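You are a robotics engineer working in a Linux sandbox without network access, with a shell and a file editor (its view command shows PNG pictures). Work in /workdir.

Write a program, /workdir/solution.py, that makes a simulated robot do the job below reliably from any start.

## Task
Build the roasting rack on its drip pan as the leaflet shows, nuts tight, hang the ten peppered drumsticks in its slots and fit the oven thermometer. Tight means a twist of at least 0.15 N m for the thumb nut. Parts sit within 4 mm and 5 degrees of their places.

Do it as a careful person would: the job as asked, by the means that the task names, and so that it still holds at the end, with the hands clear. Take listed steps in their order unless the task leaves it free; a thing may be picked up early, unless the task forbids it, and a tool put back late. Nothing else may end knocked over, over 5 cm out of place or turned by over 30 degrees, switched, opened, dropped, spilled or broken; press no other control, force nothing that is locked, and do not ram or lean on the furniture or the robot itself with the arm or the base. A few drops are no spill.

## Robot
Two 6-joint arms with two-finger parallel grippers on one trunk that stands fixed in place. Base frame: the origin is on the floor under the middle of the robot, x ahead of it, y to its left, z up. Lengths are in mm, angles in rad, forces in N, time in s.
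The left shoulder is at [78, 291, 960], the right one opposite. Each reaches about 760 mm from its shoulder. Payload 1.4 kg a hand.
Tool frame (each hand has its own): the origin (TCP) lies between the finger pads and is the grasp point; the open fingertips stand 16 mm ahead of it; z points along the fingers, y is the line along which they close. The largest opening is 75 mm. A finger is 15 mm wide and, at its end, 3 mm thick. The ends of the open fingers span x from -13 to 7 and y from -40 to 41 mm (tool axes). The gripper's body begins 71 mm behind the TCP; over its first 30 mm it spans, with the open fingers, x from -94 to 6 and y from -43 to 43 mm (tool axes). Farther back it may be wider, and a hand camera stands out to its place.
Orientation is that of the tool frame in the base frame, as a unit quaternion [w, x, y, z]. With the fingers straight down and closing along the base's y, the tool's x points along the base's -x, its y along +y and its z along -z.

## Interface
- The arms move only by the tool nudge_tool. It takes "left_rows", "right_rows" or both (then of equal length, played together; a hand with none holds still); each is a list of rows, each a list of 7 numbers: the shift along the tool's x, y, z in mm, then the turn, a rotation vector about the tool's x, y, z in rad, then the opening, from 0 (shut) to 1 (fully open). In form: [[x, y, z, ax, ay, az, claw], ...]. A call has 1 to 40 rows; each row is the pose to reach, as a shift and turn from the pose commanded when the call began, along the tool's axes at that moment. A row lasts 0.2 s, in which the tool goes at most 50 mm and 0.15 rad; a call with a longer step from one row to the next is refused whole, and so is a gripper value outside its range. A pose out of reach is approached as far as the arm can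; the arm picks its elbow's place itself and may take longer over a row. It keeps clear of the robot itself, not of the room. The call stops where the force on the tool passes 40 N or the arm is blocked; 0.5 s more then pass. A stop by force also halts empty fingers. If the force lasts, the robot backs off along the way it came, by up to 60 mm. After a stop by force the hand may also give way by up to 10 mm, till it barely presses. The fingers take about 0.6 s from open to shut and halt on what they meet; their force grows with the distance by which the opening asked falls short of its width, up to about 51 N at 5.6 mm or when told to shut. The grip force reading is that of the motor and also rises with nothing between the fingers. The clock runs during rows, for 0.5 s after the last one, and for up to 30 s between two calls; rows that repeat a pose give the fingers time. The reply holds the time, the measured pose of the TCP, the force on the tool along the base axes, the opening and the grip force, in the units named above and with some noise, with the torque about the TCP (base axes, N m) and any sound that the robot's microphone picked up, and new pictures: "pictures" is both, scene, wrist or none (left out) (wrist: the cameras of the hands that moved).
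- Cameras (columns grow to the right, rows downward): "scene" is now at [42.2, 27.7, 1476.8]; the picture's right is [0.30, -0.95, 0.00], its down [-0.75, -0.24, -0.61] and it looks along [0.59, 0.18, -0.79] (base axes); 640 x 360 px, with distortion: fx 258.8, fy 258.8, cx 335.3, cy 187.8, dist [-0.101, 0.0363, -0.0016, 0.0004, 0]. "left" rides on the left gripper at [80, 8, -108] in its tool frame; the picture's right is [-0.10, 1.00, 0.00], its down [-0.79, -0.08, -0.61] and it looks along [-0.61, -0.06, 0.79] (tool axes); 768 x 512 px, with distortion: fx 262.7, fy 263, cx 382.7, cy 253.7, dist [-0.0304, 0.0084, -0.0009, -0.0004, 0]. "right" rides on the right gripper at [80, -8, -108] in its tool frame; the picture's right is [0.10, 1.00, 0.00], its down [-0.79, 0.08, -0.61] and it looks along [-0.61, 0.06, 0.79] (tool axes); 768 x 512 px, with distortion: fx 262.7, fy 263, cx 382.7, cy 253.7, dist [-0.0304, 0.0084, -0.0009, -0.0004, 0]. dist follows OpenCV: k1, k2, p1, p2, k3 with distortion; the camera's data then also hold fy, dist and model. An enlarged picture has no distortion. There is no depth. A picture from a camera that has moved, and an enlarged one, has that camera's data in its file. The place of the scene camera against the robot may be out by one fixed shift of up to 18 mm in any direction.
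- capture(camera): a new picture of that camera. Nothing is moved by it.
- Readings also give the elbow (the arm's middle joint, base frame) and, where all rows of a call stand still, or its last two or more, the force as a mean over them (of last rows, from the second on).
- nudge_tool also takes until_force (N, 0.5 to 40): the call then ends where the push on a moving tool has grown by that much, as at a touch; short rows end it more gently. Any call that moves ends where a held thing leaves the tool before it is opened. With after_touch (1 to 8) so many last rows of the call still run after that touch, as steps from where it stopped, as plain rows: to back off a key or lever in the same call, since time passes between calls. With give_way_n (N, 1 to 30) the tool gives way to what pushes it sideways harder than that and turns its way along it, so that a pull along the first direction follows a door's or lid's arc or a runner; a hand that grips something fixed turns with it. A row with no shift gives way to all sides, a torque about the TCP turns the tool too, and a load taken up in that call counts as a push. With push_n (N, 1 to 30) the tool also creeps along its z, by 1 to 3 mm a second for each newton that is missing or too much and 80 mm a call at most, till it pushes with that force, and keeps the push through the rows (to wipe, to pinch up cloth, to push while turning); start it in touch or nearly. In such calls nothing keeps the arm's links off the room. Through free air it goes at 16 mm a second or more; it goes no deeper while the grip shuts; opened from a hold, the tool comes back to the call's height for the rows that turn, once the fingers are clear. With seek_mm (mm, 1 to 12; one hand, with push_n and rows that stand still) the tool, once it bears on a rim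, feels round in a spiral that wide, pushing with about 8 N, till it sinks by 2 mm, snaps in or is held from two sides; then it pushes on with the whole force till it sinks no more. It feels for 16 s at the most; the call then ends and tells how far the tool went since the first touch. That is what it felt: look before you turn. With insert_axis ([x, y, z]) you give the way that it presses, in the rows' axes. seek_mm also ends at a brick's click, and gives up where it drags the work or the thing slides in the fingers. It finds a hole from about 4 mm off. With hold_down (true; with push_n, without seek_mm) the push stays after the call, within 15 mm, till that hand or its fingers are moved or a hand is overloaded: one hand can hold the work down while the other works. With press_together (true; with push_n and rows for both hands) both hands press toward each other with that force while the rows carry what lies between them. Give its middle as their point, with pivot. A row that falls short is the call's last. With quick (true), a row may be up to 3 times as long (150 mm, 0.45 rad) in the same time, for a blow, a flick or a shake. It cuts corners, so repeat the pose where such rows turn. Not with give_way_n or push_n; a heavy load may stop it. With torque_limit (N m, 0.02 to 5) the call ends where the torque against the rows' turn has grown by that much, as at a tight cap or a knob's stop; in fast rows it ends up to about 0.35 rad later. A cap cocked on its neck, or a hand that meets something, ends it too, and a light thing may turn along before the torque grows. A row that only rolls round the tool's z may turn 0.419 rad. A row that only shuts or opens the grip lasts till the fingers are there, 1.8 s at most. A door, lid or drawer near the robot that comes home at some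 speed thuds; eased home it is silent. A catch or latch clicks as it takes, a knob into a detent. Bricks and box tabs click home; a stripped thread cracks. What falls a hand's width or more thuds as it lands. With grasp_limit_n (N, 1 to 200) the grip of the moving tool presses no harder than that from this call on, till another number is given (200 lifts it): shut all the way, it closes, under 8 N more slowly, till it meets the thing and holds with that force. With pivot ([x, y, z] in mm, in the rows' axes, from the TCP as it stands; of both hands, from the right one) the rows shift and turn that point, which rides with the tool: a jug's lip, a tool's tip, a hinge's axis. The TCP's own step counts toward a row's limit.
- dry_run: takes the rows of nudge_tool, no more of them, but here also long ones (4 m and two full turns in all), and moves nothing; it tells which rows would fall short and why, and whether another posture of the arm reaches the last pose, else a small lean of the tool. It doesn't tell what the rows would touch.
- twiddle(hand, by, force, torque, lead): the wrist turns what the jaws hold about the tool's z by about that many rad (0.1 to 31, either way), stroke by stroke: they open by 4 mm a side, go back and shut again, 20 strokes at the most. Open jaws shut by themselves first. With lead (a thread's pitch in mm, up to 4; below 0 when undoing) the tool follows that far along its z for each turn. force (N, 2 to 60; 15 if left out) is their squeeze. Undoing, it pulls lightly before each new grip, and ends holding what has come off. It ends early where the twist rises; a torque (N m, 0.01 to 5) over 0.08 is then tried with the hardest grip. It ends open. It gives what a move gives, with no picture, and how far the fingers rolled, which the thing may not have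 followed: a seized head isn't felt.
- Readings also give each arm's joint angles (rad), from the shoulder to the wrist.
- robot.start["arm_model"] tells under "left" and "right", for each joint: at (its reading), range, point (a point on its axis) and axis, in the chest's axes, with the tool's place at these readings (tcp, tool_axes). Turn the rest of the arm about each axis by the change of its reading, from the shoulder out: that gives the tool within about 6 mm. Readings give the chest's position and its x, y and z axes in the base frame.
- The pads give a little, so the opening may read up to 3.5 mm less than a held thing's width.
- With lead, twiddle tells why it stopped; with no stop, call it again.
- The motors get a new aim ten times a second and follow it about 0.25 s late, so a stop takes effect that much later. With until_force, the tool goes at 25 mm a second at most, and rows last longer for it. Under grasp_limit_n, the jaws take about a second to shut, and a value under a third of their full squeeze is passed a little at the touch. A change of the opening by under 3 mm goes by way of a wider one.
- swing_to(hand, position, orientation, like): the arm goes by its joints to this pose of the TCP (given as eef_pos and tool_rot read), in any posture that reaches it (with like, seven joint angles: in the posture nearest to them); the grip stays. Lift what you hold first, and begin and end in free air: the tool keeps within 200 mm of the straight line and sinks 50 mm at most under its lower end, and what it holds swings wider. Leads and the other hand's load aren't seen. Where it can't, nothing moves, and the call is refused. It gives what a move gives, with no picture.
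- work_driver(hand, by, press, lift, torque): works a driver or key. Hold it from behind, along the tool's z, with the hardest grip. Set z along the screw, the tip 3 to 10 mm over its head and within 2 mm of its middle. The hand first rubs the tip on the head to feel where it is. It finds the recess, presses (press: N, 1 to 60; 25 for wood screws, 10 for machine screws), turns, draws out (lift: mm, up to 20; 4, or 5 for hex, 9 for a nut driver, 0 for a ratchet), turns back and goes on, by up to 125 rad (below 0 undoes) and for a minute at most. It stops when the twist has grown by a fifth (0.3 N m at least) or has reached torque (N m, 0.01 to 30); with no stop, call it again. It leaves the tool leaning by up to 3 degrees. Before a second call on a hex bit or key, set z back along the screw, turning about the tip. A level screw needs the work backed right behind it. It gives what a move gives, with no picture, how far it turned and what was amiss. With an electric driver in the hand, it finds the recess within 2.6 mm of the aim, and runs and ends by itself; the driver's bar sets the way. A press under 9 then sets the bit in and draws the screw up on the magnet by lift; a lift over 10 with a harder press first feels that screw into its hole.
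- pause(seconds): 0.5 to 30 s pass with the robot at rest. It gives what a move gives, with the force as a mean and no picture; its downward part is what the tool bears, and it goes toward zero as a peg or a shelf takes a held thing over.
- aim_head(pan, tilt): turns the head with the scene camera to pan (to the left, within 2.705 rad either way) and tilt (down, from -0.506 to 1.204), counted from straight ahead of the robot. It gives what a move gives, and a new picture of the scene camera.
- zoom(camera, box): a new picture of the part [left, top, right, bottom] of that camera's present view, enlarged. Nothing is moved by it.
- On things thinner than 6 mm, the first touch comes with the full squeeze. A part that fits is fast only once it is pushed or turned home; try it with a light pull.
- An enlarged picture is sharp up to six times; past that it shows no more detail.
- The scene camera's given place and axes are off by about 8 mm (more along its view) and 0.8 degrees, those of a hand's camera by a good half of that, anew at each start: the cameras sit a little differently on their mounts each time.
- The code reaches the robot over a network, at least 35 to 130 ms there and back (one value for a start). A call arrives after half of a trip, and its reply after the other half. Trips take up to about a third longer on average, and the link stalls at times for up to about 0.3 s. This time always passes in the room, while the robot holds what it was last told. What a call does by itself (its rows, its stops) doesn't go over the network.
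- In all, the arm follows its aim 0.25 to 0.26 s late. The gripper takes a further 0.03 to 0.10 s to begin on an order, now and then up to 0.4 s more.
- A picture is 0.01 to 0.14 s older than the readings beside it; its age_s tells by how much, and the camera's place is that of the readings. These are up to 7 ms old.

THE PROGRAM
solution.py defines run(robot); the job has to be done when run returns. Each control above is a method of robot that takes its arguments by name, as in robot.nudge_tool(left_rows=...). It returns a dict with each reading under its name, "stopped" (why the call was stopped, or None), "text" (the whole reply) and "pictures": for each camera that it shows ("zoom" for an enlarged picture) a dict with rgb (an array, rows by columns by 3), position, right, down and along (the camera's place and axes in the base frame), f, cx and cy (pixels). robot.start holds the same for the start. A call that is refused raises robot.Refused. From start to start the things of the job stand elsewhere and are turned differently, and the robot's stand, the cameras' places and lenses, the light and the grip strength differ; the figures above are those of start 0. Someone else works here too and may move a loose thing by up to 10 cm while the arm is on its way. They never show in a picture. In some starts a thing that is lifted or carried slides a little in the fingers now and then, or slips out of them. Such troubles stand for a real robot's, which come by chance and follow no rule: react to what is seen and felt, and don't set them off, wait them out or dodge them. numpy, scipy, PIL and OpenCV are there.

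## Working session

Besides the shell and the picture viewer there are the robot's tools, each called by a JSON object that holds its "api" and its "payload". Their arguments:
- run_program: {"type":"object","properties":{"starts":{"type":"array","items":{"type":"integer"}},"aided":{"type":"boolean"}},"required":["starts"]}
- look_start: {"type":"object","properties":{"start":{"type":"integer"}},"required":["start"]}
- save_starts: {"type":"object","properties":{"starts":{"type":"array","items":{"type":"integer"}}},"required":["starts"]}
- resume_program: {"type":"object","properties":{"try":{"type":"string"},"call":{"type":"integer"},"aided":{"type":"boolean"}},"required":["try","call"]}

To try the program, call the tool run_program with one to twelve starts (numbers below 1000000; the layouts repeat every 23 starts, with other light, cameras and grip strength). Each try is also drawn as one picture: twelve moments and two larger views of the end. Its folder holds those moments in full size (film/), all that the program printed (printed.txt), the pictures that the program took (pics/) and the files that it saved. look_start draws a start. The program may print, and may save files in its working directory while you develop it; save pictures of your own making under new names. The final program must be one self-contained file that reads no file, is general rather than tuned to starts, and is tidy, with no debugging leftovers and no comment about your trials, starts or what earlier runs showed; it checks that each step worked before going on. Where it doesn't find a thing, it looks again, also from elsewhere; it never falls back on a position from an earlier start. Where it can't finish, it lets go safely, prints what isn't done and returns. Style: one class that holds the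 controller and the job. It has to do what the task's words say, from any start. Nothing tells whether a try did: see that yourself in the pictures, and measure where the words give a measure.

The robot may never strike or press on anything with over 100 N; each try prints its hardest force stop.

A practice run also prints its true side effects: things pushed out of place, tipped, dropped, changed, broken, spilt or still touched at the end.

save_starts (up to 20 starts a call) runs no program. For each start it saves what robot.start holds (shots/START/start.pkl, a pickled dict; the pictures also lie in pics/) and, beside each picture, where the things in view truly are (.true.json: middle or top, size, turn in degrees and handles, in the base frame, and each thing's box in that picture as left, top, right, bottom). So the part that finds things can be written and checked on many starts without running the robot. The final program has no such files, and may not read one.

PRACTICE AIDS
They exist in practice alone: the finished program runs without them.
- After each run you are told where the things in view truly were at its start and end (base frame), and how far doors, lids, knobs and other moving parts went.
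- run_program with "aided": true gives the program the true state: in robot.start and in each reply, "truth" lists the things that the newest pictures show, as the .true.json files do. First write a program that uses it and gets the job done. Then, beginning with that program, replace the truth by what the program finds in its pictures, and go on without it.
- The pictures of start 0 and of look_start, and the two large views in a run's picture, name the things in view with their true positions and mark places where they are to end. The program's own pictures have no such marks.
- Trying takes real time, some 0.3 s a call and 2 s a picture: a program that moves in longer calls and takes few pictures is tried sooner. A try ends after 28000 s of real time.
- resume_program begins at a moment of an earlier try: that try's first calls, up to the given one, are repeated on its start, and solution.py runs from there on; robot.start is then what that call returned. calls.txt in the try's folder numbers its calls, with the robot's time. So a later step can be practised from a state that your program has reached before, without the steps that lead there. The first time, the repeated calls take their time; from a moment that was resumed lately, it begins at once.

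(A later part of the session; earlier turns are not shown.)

```bash
cd /workdir; for n in 20 21 22 48 49 52 54 57 59 60 61 65; do echo "=== $n"; awk '/PHASE.*nuts|CHECKPOINT nuts/{f=1} f{print}' runs/018_start$n/log.txt | grep -E "RECOVER|PHASE|CHECKPOINT|PAN|fitted drumstick (left|right)|REFUSED|  !" | sed -e 's/<run_path>.Trouble: //; s/the commanded pose is now the measured one//' | cut -c1-165; awk '/PHASE.*nuts|CHECKPOINT nuts/{f=1} f{print}' runs/018_start$n/log.txt | grep -E "STEP" | sed 's/STEP.*//; s/\[[0-9]* //; s/s\]//' | tr -d '\n'; echo; done
```

```text
=== 20
[709 1480s] PHASE TIME UP nuts
[743 1540s]   fitted drumstick left 0.42 [106.   47.2 906.5] off [-2.   2.7 -0.5] [ 0.3  0.1 -5.1] TRUE [([105.0, 46.0, 858.0], -38.0, 0)]
[743 1540s] RECOVER a drumstick sits 2.8 mm off its place ['insist', 'fit', 'fit', 'hang_drumstick', 'confirm']
[749 1552s]   fitted drumstick left 0.43 [106.   46.4 906.3] off [-0.5 -0.2  0.6] [ 0.3 -0.5 -5.5] TRUE [([105.0, 46.0, 858.0], -38.0, 0)]
[800 1634s]   fitted drumstick left 0.45 [ 53.2  49.3 908.3] off [-0.8  4.8  1.3] [-0.5 -0.3 -4.8] TRUE [([54.0, 48.0, 858.0], -89.0, 0)]
[800 1634s] RECOVER a drumstick sits 4.3 mm off its place ['insist', 'fit', 'fit', 'hang_drumstick', 'confirm']
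[806 1646s]   fitted drumstick left 0.44 [ 55.2  48.5 906.8] off [ 1.5 -0.2 -1.1] [-0.  -0.1 -7.9] TRUE [([54.0, 48.0, 858.0], -89.0, 0)]
[858 1733s]   fitted drumstick left 0.43 [  0.7  48.2 908. ] off [0.7 3.7 1. ] [-0.4 -0.4 -8.2] TRUE [([1.0, 47.0, 858.0], -90.0, 0)]
[858 1733s] RECOVER a drumstick sits 3.9 mm off its place ['insist', 'fit', 'fit', 'hang_drumstick', 'confirm']
[864 1745s]   fitted drumstick left 0.44 [  1.9  47.  906.5] off [ 1.6 -1.3 -1.3] [-0.8 -0.6 -9.5] TRUE [([1.0, 47.0, 858.0], -90.0, 0)]
[911 1818s]   fitted drumstick left 0.41 [-53.3  52.1 908. ] off [0.7 7.6 1. ] [-1.3 -1.1 -3. ] TRUE [([-53.0, 50.0, 858.0], -90.0, 0)]
[911 1818s] RECOVER a drumstick sits 6.7 mm off its place ['insist', 'fit', 'fit', 'hang_drumstick', 'confirm']
[917 1830s]   fitted drumstick left 0.39 [-52.4  53.3 909.2] off [0.8 2.2 1.2] [-0.7 -0.7 -6.8] TRUE [([-53.0, 50.0, 858.0], -90.0, 0)]
[967 1906s]   fitted drumstick left 0.39 [-108.    50.1  906.2] off [ 0.   5.6 -0.8] [  0.7  -0.5 -15.2] TRUE [([-109.0, 49.0, 858.0], -47.0, 0)]
[967 1906s] RECOVER a drumstick sits 4.5 mm off its place ['insist', 'fit', 'fit', 'hang_drumstick', 'confirm']
[973 1917s]   fitted drumstick right 0.50 [-109.1   49.1  907.6] off [-0.   0.3  0. ] [ 0.1 -0.2 -0.9] TRUE [([-109.0, 49.0, 858.0], -47.0, 0)]
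[1023 2006s] PHASE TIME UP hung
[1084 2151s] CHECKPOINT all 1084
1490 1547 1585 1640 1682 1739 1773 1823 1854 1911 1948 2000 2013 
=== 21
[674 1482s] PHASE TIME UP nuts
[762 1632s]   fitted drumstick left 0.30 [ -2.3  48.2 908.5] off [-2.3  3.7  1.5] [-0.6 -0.1 -2.7] TRUE [([0.0, 48.0, 858.0], -83.0, 0)]
[762 1632s] RECOVER a drumstick sits 4.1 mm off its place ['insist', 'fit', 'fit', 'hang_drumstick', 'confirm']
[768 1644s]   fitted drumstick left 0.45 [ -0.2  48.7 907.2] off [ 1.9  0.8 -0.5] [ 0.1 -0.2 -8.6] TRUE [([0.0, 48.0, 858.0], -83.0, 0)]
[791 1680s]   fitted drumstick right 0.50 [ -1.3  44.1 906.7] off [-1.3 -0.4 -0.3] [ 0.  -0.1 -9.6] TRUE [([0.0, 44.0, 858.0], -83.0, 0)]
[823 1736s]   fitted drumstick left 0.38 [-54.3  54.1 908.4] off [-0.3  9.6  1.4] [-0.7 -0.3 -2. ] TRUE [([-53.0, 53.0, 858.0], -91.0, 0)]
[823 1736s] RECOVER a drumstick sits 8.6 mm off its place ['insist', 'fit', 'fit', 'hang_drumstick', 'confirm']
[829 1748s]   fitted drumstick left 0.43 [-53.   54.2 907.6] off [ 1.7  1.2 -0.2] [-0.1 -0.2 -5.9] TRUE [([-53.0, 53.0, 858.0], -91.0, 0)]
[888 1847s]   fitted drumstick left 0.40 [-111.1   49.   908.4] off [-3.1  4.5  1.4] [-0.2 -1.1  1.6] TRUE [([-109.0, 48.0, 858.0], 80.0, 0)]
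[888 1847s] RECOVER a drumstick sits 4.8 mm off its place ['insist', 'fit', 'fit', 'hang_drumstick', 'confirm']
[894 1859s]   fitted drumstick left 0.44 [-109.1   49.   907.4] off [ 1.7  0.6 -0.3] [-0.4  1.1 -7.4] TRUE [([-109.0, 48.0, 858.0], 80.0, 0)]
[981 2000s] PHASE TIME UP hung
[1013 2058s] CHECKPOINT all 1013
1494 1542 1584 1638 1680 1742 1779 1853 1890 1938 1987 2010 
=== 22
[478 1012s] PHASE FAILED nuts the left arm was stopped: stopped in row 14 (left hand): the held thing left the tool; 
[543 1117s]   fitted drumstick left 0.49 [ 50.8  49.5 908.3] off [-3.2  5.   1.3] [-0.6 -0.4  0. ] TRUE [([52.6, 47.5, 858.0], -89.0, 0)]
[543 1117s] RECOVER a drumstick sits 3.8 mm off its place ['insist', 'fit', 'fit', 'hang_drumstick', 'confirm']
[551 1130s]   fitted drumstick left 0.49 [ 53.3  49.2 907.6] off [ 1.2  1.8 -0.9] [ -0.4  -0.7 -11.9] TRUE [([52.6, 47.5, 858.0], -89.0, 0)]
[810 1561s]   fitted drumstick left 0.39 [-107.6  -41.4  908.2] off [0.4 3.1 1.2] [ 0.2 -0.3 -6.6] TRUE [([-107.1, -41.3, 858.0], 90.0, 0)]
[810 1561s] RECOVER a drumstick sits 3.0 mm off its place ['insist', 'fit', 'fit', 'hang_drumstick', 'confirm']
[816 1575s] PHASE TIME UP hung
[857 1665s] CHECKPOINT all 857
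1014 1062 1123 1161 1212 1256 1297 1347 1393 1445 1499 1568 1582 
=== 48
[548 1192s] PHASE FAILED nuts the left arm was stopped: stopped in row 10 (left hand): the held thing left the tool; 
[607 1296s]   fitted drumstick left 0.45 [ 52.5  48.1 908.1] off [-1.5  3.6  1.1] [-0.4 -0.   0.9] TRUE [([54.0, 49.0, 858.0], -90.0, 0)]
[607 1296s] RECOVER a drumstick sits 4.0 mm off its place ['insist', 'fit', 'fit', 'hang_drumstick', 'confirm']
[613 1308s]   fitted drumstick left 0.43 [ 54.5  48.8 906.8] off [ 1.9  0.7 -1.2] [-0.1 -0.6 -0.9] TRUE [([54.0, 49.0, 858.0], -90.0, 0)]
[636 1347s]   fitted drumstick right 0.42 [ 53.8  47.3 906.6] off [-0.2  2.8 -0.4] [ -0.1   0.1 -11. ] TRUE [([53.0, 48.0, 858.0], -90.0, 0)]
[698 1458s]   fitted drumstick left 0.33 [-54.9  47.1 907.8] off [-0.9  2.6  0.8] [ 0.5 -0.4 -6.4] TRUE [([-54.0, 48.0, 858.0], -89.0, 0)]
[698 1458s] RECOVER a drumstick sits 2.9 mm off its place ['insist', 'fit', 'fit', 'hang_drumstick', 'confirm']
[704 1470s]   fitted drumstick left 0.36 [-53.5  48.  907. ] off [ 1.3  0.9 -0.8] [ -0.1  -0.3 -11.7] TRUE [([-54.0, 48.0, 858.0], -89.0, 0)]
[786 1611s]   fitted drumstick left 0.42 [103.2 -39.1 908. ] off [-4.8  5.4  1. ] [ 0.1 -0.6 -1.1] TRUE [([105.0, -39.0, 858.0], 122.0, 0)]
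[786 1611s] RECOVER a drumstick sits 4.8 mm off its place ['insist', 'fit', 'fit', 'hang_drumstick', 'confirm']
[792 1623s]   fitted drumstick left 0.47 [105.8 -40.5 906.9] off [ 0.9  0.4 -0.6] [ -0.1  -0.2 -10. ] TRUE [([105.0, -39.0, 858.0], 122.0, 0)]
[843 1710s]   fitted drumstick left 0.48 [ 50.6 -49.2 907.6] off [-3.4 -4.7  0.6] [-0.1 -0.3 -1.8] TRUE [([51.0, -48.0, 858.0], 75.0, 0)]
[843 1710s] RECOVER a drumstick sits 5.6 mm off its place ['insist', 'fit', 'fit', 'hang_drumstick', 'confirm']
[849 1722s]   fitted drumstick left 0.45 [ 51.9 -49.6 906.8] off [ 1.3 -0.6 -0.9] [-0.1 -0.1 -3.6] TRUE [([51.0, -48.0, 858.0], 75.0, 0)]
[868 1756s] PHASE TIME UP hung
[920 1873s] CHECKPOINT all 920
1194 1245 1302 1347 1404 1463 1496 1554 1618 1656 1716 1750 1763 
=== 49
[679 1417s] PHASE TIME UP nuts
[711 1471s]   fitted drumstick left 0.44 [107.5  46.1 905.6] off [-0.5  1.6 -1.4] [ 0.5  0.2 -6.3] TRUE [([106.0, 45.0, 858.0], -37.0, 0)]
[942 1846s] RECOVER no drumstick is within reach ['insist', 'fit', 'fit', 'hang_drumstick', 'bring', 'next_move', 'clearing_move']
[1013 1982s] PHASE TIME UP hung
[1029 2010s] RECOVER a pose is out of the right arm's reach ['insist', 'fit', 'fit', 'push_in', 'mate', 'glide', 'travel']
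[1075 2101s] CHECKPOINT all 1075
1418 1471 1513 1564 1607 1654 1706 1754 1798 1846 1848 1987 2033 
=== 52
[639 1470s] PHASE TIME UP nuts
[703 1581s]   fitted drumstick left 0.33 [ 53.5  47.6 908.4] off [-0.5  3.1  1.4] [-0.2 -0.4 -4.3] TRUE [([55.0, 47.0, 858.0], -89.0, 0)]
[703 1581s] RECOVER a drumstick sits 3.2 mm off its place ['insist', 'fit', 'fit', 'hang_drumstick', 'confirm']
[709 1593s]   fitted drumstick left 0.38 [ 55.8  49.1 907.5] off [ 1.9  1.6 -0.8] [ 0.1 -0.3 -8.8] TRUE [([55.0, 47.0, 858.0], -89.0, 0)]
[756 1670s]   fitted drumstick left 0.37 [ -0.1  49.9 907.7] off [-0.1  5.4  0.7] [-0.4 -0.4 -6.3] TRUE [([1.0, 49.0, 858.0], -88.0, 0)]
[756 1670s] RECOVER a drumstick sits 5.2 mm off its place ['insist', 'fit', 'fit', 'hang_drumstick', 'confirm']
[762 1682s]   fitted drumstick left 0.37 [  1.4  51.8 908.9] off [1.5 2.2 0.8] [-0.9 -0.3 -7.9] TRUE [([1.0, 49.0, 858.0], -88.0, 0)]
[899 1916s]   fitted drumstick right 0.36 [ 53.4 -49.9 908. ] off [-0.6 -5.4  1. ] [ 0.1 -0.8 -8.2] TRUE [([55.0, -50.0, 858.0], 90.0, 0)]
[899 1916s] RECOVER a drumstick sits 5.4 mm off its place ['insist', 'fit', 'fit', 'hang_drumstick', 'confirm']
[905 1929s]   fitted drumstick right 0.46 [ 55.8 -49.5 906.8] off [ 1.6  0.2 -1.2] [-0.1  0.4  4.7] TRUE [([55.0, -50.0, 858.0], 90.0, 0)]
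[950 2004s] PHASE TIME UP hung
[989 2175s] RECOVER no free way for the left arm ['insist', 'fit', 'fit', 'push_in', 'bring', 'set_down', 'travel', 'route', 'route']
[991 2187s] PHASE TIME UP all
1476 1526 1587 1621 1676 1706 1759 1807 1860 1923 1962 2005 
=== 54
[672 1499s] PHASE TIME UP nuts
[760 1652s]   fitted drumstick left 0.43 [ -1.3  49.9 907.9] off [-1.3  5.4  0.9] [-0.7  0.1  5.8] TRUE [([0.0, 49.0, 858.0], -88.0, 0)]
[760 1652s] RECOVER a drumstick sits 5.2 mm off its place ['insist', 'fit', 'fit', 'hang_drumstick', 'confirm']
[768 1665s]   fitted drumstick left 0.46 [  0.2  49.5 907.9] off [ 1.  -0.1  0.1] [ 0.1 -0.3 -7.8] TRUE [([0.0, 49.0, 858.0], -88.0, 0)]
[822 1758s]   fitted drumstick left 0.41 [-54.   48.6 908.1] off [0.  4.1 1.1] [-0.2 -0.6 -8.1] TRUE [([-52.0, 48.0, 858.0], -89.0, 0)]
[822 1758s] RECOVER a drumstick sits 3.9 mm off its place ['insist', 'fit', 'fit', 'hang_drumstick', 'confirm']
[828 1770s]   fitted drumstick left 0.47 [-51.6  48.  906.7] off [ 0.9 -0.1 -0.2] [  0.   -0.4 -11. ] TRUE [([-52.0, 48.0, 858.0], -89.0, 0)]
[882 1862s]   fitted drumstick left 0.46 [-111.4   47.   907.6] off [-3.4  2.5  0.6] [ -0.4  -0.5 -12.4] TRUE [([-111.0, 46.0, 858.0], 117.0, 0)]
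[882 1862s] RECOVER a drumstick sits 3.1 mm off its place ['insist', 'fit', 'fit', 'hang_drumstick', 'confirm']
[888 1874s]   fitted drumstick right 0.50 [-110.4   46.1  906.9] off [ 0.5  0.8 -0.8] [-0.6 -0.2 -0.1] TRUE [([-111.0, 46.0, 858.0], 117.0, 0)]
[947 1971s]   fitted drumstick left 0.49 [104.5 -46.6 907.8] off [-3.5 -2.1  0.8] [ 0.2 -0.2 -8.7] TRUE [([106.0, -47.0, 858.0], 40.0, 0)]
[947 1971s] RECOVER a drumstick sits 3.3 mm off its place ['insist', 'fit', 'fit', 'hang_drumstick', 'confirm']
[953 1985s]   fitted drumstick right 0.61 [108.2 -45.  905.2] off [ 2.   2.3 -1.3] [ 1.  -0.8  7.3] TRUE [([106.0, -47.0, 858.0], 40.0, 0)]
[961 2000s] PHASE TIME UP hung
[1039 2156s] CHECKPOINT all 1039
1507 1555 1602 1658 1701 1764 1806 1867 1910 1979 2013 
=== 57
[723 1365s] PHASE TIME UP nuts
[847 1574s]   fitted drumstick left 0.39 [-54.6  48.  907.3] off [-0.6  3.5  0.3] [-0.3 -0.2 -8.1] TRUE [([-55.2, 47.8, 858.0], -91.0, 0)]
[847 1574s] RECOVER a drumstick sits 3.1 mm off its place ['insist', 'fit', 'fit', 'hang_drumstick', 'confirm']
[853 1586s]   fitted drumstick left 0.42 [-53.2  47.9 907.1] off [ 1.2  0.5 -0.9] [ 0.2 -0.1 -8. ] TRUE [([-55.2, 47.8, 858.0], -91.0, 0)]
[908 1678s]   fitted drumstick left 0.44 [-111.9   62.5  907.8] off [-3.9 18.   0.8] [-0.1 -0.5 -0.8] TRUE [([-113.2, 61.9, 858.0], 77.0, 0)]
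[908 1678s] RECOVER a drumstick sits 18.3 mm off its place ['insist', 'fit', 'fit', 'hang_drumstick', 'confirm']
[914 1690s]   fitted drumstick right 0.47 [-110.8   61.1  906.9] off [ 0.5 -1.5 -1. ] [ 0.  -0.1  5.2] TRUE [([-113.2, 61.9, 858.0], 77.0, 0)]
[938 1729s]   fitted drumstick right 0.41 [-112.3   38.9  908.1] off [-4.3 -5.6  1.1] [ -0.   -0.2 -11.6] TRUE [([-112.2, 39.9, 858.0], 68.0, 0)]
[938 1729s] RECOVER a drumstick sits 4.1 mm off its place ['insist', 'fit', 'fit', 'hang_drumstick', 'confirm']
[944 1741s]   fitted drumstick right 0.49 [-110.4   40.2  906.8] off [ 0.3 -1.4 -0.8] [ 0.  0. -8.] TRUE [([-112.2, 39.9, 858.0], 68.0, 0)]
[1054 1921s]   fitted drumstick right 0.39 [  0.2 -49.7 908. ] off [ 0.2 -5.2  1. ] [-0.1 -0.6 -7.5] TRUE [([0.7, -49.3, 858.0], 88.0, 0)]
[1054 1921s] RECOVER a drumstick sits 5.3 mm off its place ['insist', 'fit', 'fit', 'hang_drumstick', 'confirm']
[1058 1934s] PHASE TIME UP hung
[1065 1949s]   ! nudge_tool ["right hand out of reach, approached as far as the arm can: row 1 (row 1: the arm would meet the robot's body; short by 7.0 mm and 0.017
[1065 1949s] RECOVER the right arm was stopped: it cannot get there ['insist', 'fit', 'fit', 'push_in', 'bring', 'pick_up', 'pick_up', 'slide', 'follow', 'send']
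[1099 2025s] CHECKPOINT all 1099
1374 1424 1472 1518 1580 1612 1684 1735 1774 1820 1868 1927 1941 1956 
=== 59
[614 1471s] PHASE TIME UP nuts
[709 1643s]   fitted drumstick left 0.52 [ -0.5  50.1 907.9] off [-0.5  5.6  0.9] [-0.5 -0.3  1.6] TRUE [([1.0, 50.0, 858.0], -80.0, 0)]
[709 1643s] RECOVER a drumstick sits 4.9 mm off its place ['insist', 'fit', 'fit', 'hang_drumstick', 'confirm']
[715 1655s]   fitted drumstick left 0.47 [  1.4  50.2 907.1] off [ 2.   1.  -1.1] [-0.  -0.5 -8.1] TRUE [([1.0, 50.0, 858.0], -80.0, 0)]
[765 1748s]   ! nudge_tool ['heard: thud']
[772 1760s]   fitted drumstick left 0.08 [-49.4  48.7 907.5] off [4.6 4.2 0.5] [ 0.  -0.1 -1.8] TRUE [([0.0, 47.0, 858.0], -80.0, 0)]
[772 1760s] RECOVER a drumstick is not in its place ['insist', 'fit', 'fit', 'hang_drumstick', 'confirm']
[819 1832s]   fitted drumstick right 0.48 [-53.6  50.1 907.1] off [0.4 5.6 0.1] [ 0.1  0.1 -8.3] TRUE [([-53.0, 50.0, 858.0], 90.0, 0)]
[819 1832s] RECOVER a drumstick sits 5.6 mm off its place ['insist', 'fit', 'fit', 'hang_drumstick', 'confirm']
[825 1845s]   fitted drumstick left 0.48 [-52.8  48.8 906.1] off [ 0.9 -1.3 -1. ] [-0.4  0.2  5.8] TRUE [([-53.0, 50.0, 858.0], 90.0, 0)]
[858 1902s] RECOVER there is no room to lift a drumstick ['insist', 'fit', 'fit', 'hang_drumstick', 'bring', 'pick_up', 'pick_up', 'lift_way']
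[894 1975s]   fitted drumstick left 0.49 [-110.8   41.8  907.9] off [-2.8 -2.7  0.9] [-0.5 -0.8 11. ] TRUE [([-109.0, 41.0, 858.0], 94.0, 0)]
[894 1975s] RECOVER a drumstick sits 3.9 mm off its place ['insist', 'fit', 'fit', 'hang_drumstick', 'confirm']
[902 1989s]   fitted drumstick left 0.47 [-109.8   40.1  906.4] off [ 0.2 -1.  -0.5] [-1.   0.  -2.7] TRUE [([-109.0, 41.0, 858.0], 94.0, 0)]
[908 2000s] PHASE TIME UP hung
[955 2196s] PHASE TIME UP all
1481 1536 1585 1650 1692 1766 1839 1881 1911 1981 2013 
=== 60
[687 1445s] PHASE TIME UP nuts
[832 1704s]   fitted drumstick left 0.37 [-109.8   50.6  907.2] off [-1.8  6.1  0.2] [-0.5 -0.4  4. ] TRUE [([-110.3, 50.0, 858.0], 135.0, 0)]
[832 1704s] RECOVER a drumstick sits 4.0 mm off its place ['insist', 'fit', 'fit', 'hang_drumstick', 'confirm']
[838 1716s]   fitted drumstick right 0.40 [-110.8   45.9  909. ] off [-0.8 -1.9  1.1] [  0.3  -0.5 -12. ] TRUE [([-110.3, 50.0, 858.0], 135.0, 0)]
[925 1866s]   fitted drumstick right 0.35 [ 50.8 -48.2 908. ] off [-3.2 -3.7  1. ] [  0.6  -0.9 -11. ] TRUE [([51.6, -45.9, 858.0], 87.0, 0)]
[925 1866s] RECOVER a drumstick sits 4.0 mm off its place ['insist', 'fit', 'fit', 'hang_drumstick', 'confirm']
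[931 1879s]   fitted drumstick right 0.41 [ 53.  -47.7 906.6] off [ 1.2  0.1 -0.8] [ 0.3  0.7 -1.1] TRUE [([51.6, -45.9, 858.0], 87.0, 0)]
[989 1972s]   fitted drumstick right 0.36 [ -0.7 -48.9 908. ] off [-0.7 -4.4  1. ] [  0.6  -0.8 -10.5] TRUE [([-0.4, -45.9, 858.0], 88.0, 0)]
[989 1972s] RECOVER a drumstick sits 3.8 mm off its place ['insist', 'fit', 'fit', 'hang_drumstick', 'confirm']
[995 1985s]   fitted drumstick right 0.42 [  1.6 -48.4 906.8] off [ 1.1 -0.2 -0.7] [0.1 0.5 3.2] TRUE [([-0.4, -45.9, 858.0], 88.0, 0)]
[1008 2003s] PHASE TIME UP hung
[1044 2068s] CHECKPOINT all 1044
1452 1502 1545 1592 1640 1710 1752 1808 1872 1913 1979 2017 
=== 61
[603 1357s] PHASE TIME UP nuts
[666 1474s]   fitted drumstick right 0.48 [ 51.3  46.9 907. ] off [-2.7  2.4 -0. ] [-0.  -0.3 -2.8] TRUE [([51.1, 46.4, 858.0], -68.0, 0)]
[666 1474s] RECOVER a drumstick sits 3.6 mm off its place ['insist', 'fit', 'fit', 'hang_drumstick', 'confirm']
[672 1487s]   fitted drumstick left 0.51 [ 51.9  45.4 905.4] off [ 0.7 -1.5 -1.6] [-0.1 -0.6 -1. ] TRUE [([51.1, 46.4, 858.0], -68.0, 0)]
[724 1572s]   fitted drumstick right 0.50 [ -3.3  46.8 907.8] off [-3.3  2.3  0.8] [ 0.  -0.4 -0.2] TRUE [([-2.9, 46.5, 858.0], -68.0, 0)]
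[724 1572s] RECOVER a drumstick sits 4.1 mm off its place ['insist', 'fit', 'fit', 'hang_drumstick', 'confirm']
[730 1585s]   fitted drumstick left 0.54 [ -2.   48.3 907.6] off [ 1.3  1.4 -0.2] [ -0.2  -0.1 -11.3] TRUE [([-2.9, 46.5, 858.0], -68.0, 0)]
[939 1937s] PHASE TIME UP hung
[994 2046s] CHECKPOINT all 994
1376 1425 1481 1515 1579 1612 1661 1725 1773 1819 1863 1913 1953 
=== 65
[670 1501s] PHASE TIME UP nuts
[761 1665s]   fitted drumstick left 0.46 [ -0.6  48.7 905.9] off [-0.6  4.2 -1.1] [-0.3 -0.4  4.9] TRUE [([-2.6, 51.1, 858.0], -76.0, 0)]
[761 1665s] RECOVER a drumstick sits 4.4 mm off its place ['insist', 'fit', 'fit', 'hang_drumstick', 'confirm']
[767 1677s]   fitted drumstick left 0.47 [ -1.6  49.8 905.8] off [-0.9  1.1 -0. ] [ 0.3 -0.4 -3.2] TRUE [([-2.6, 51.1, 858.0], -76.0, 0)]
[854 1830s]   fitted drumstick left 0.00 [-100.8   49.5  907.2] off [7.2 5.  0.2] [-0.4 -0.7 -3.6] TRUE [([-54.5, 42.8, 858.0], -83.0, 0)]
[854 1830s] RECOVER a drumstick is not in its place ['insist', 'fit', 'fit', 'hang_drumstick', 'confirm']
[965 2001s] PHASE TIME UP hung
[1008 2078s] RECOVER a thermometer is not in its place ['insist', 'fit', 'fit', 'push_in', 'confirm']
[1057 2199s] PHASE TIME UP all
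1520 1570 1617 1672 1714 1763 1836 1906 1965 2018 2085 
```

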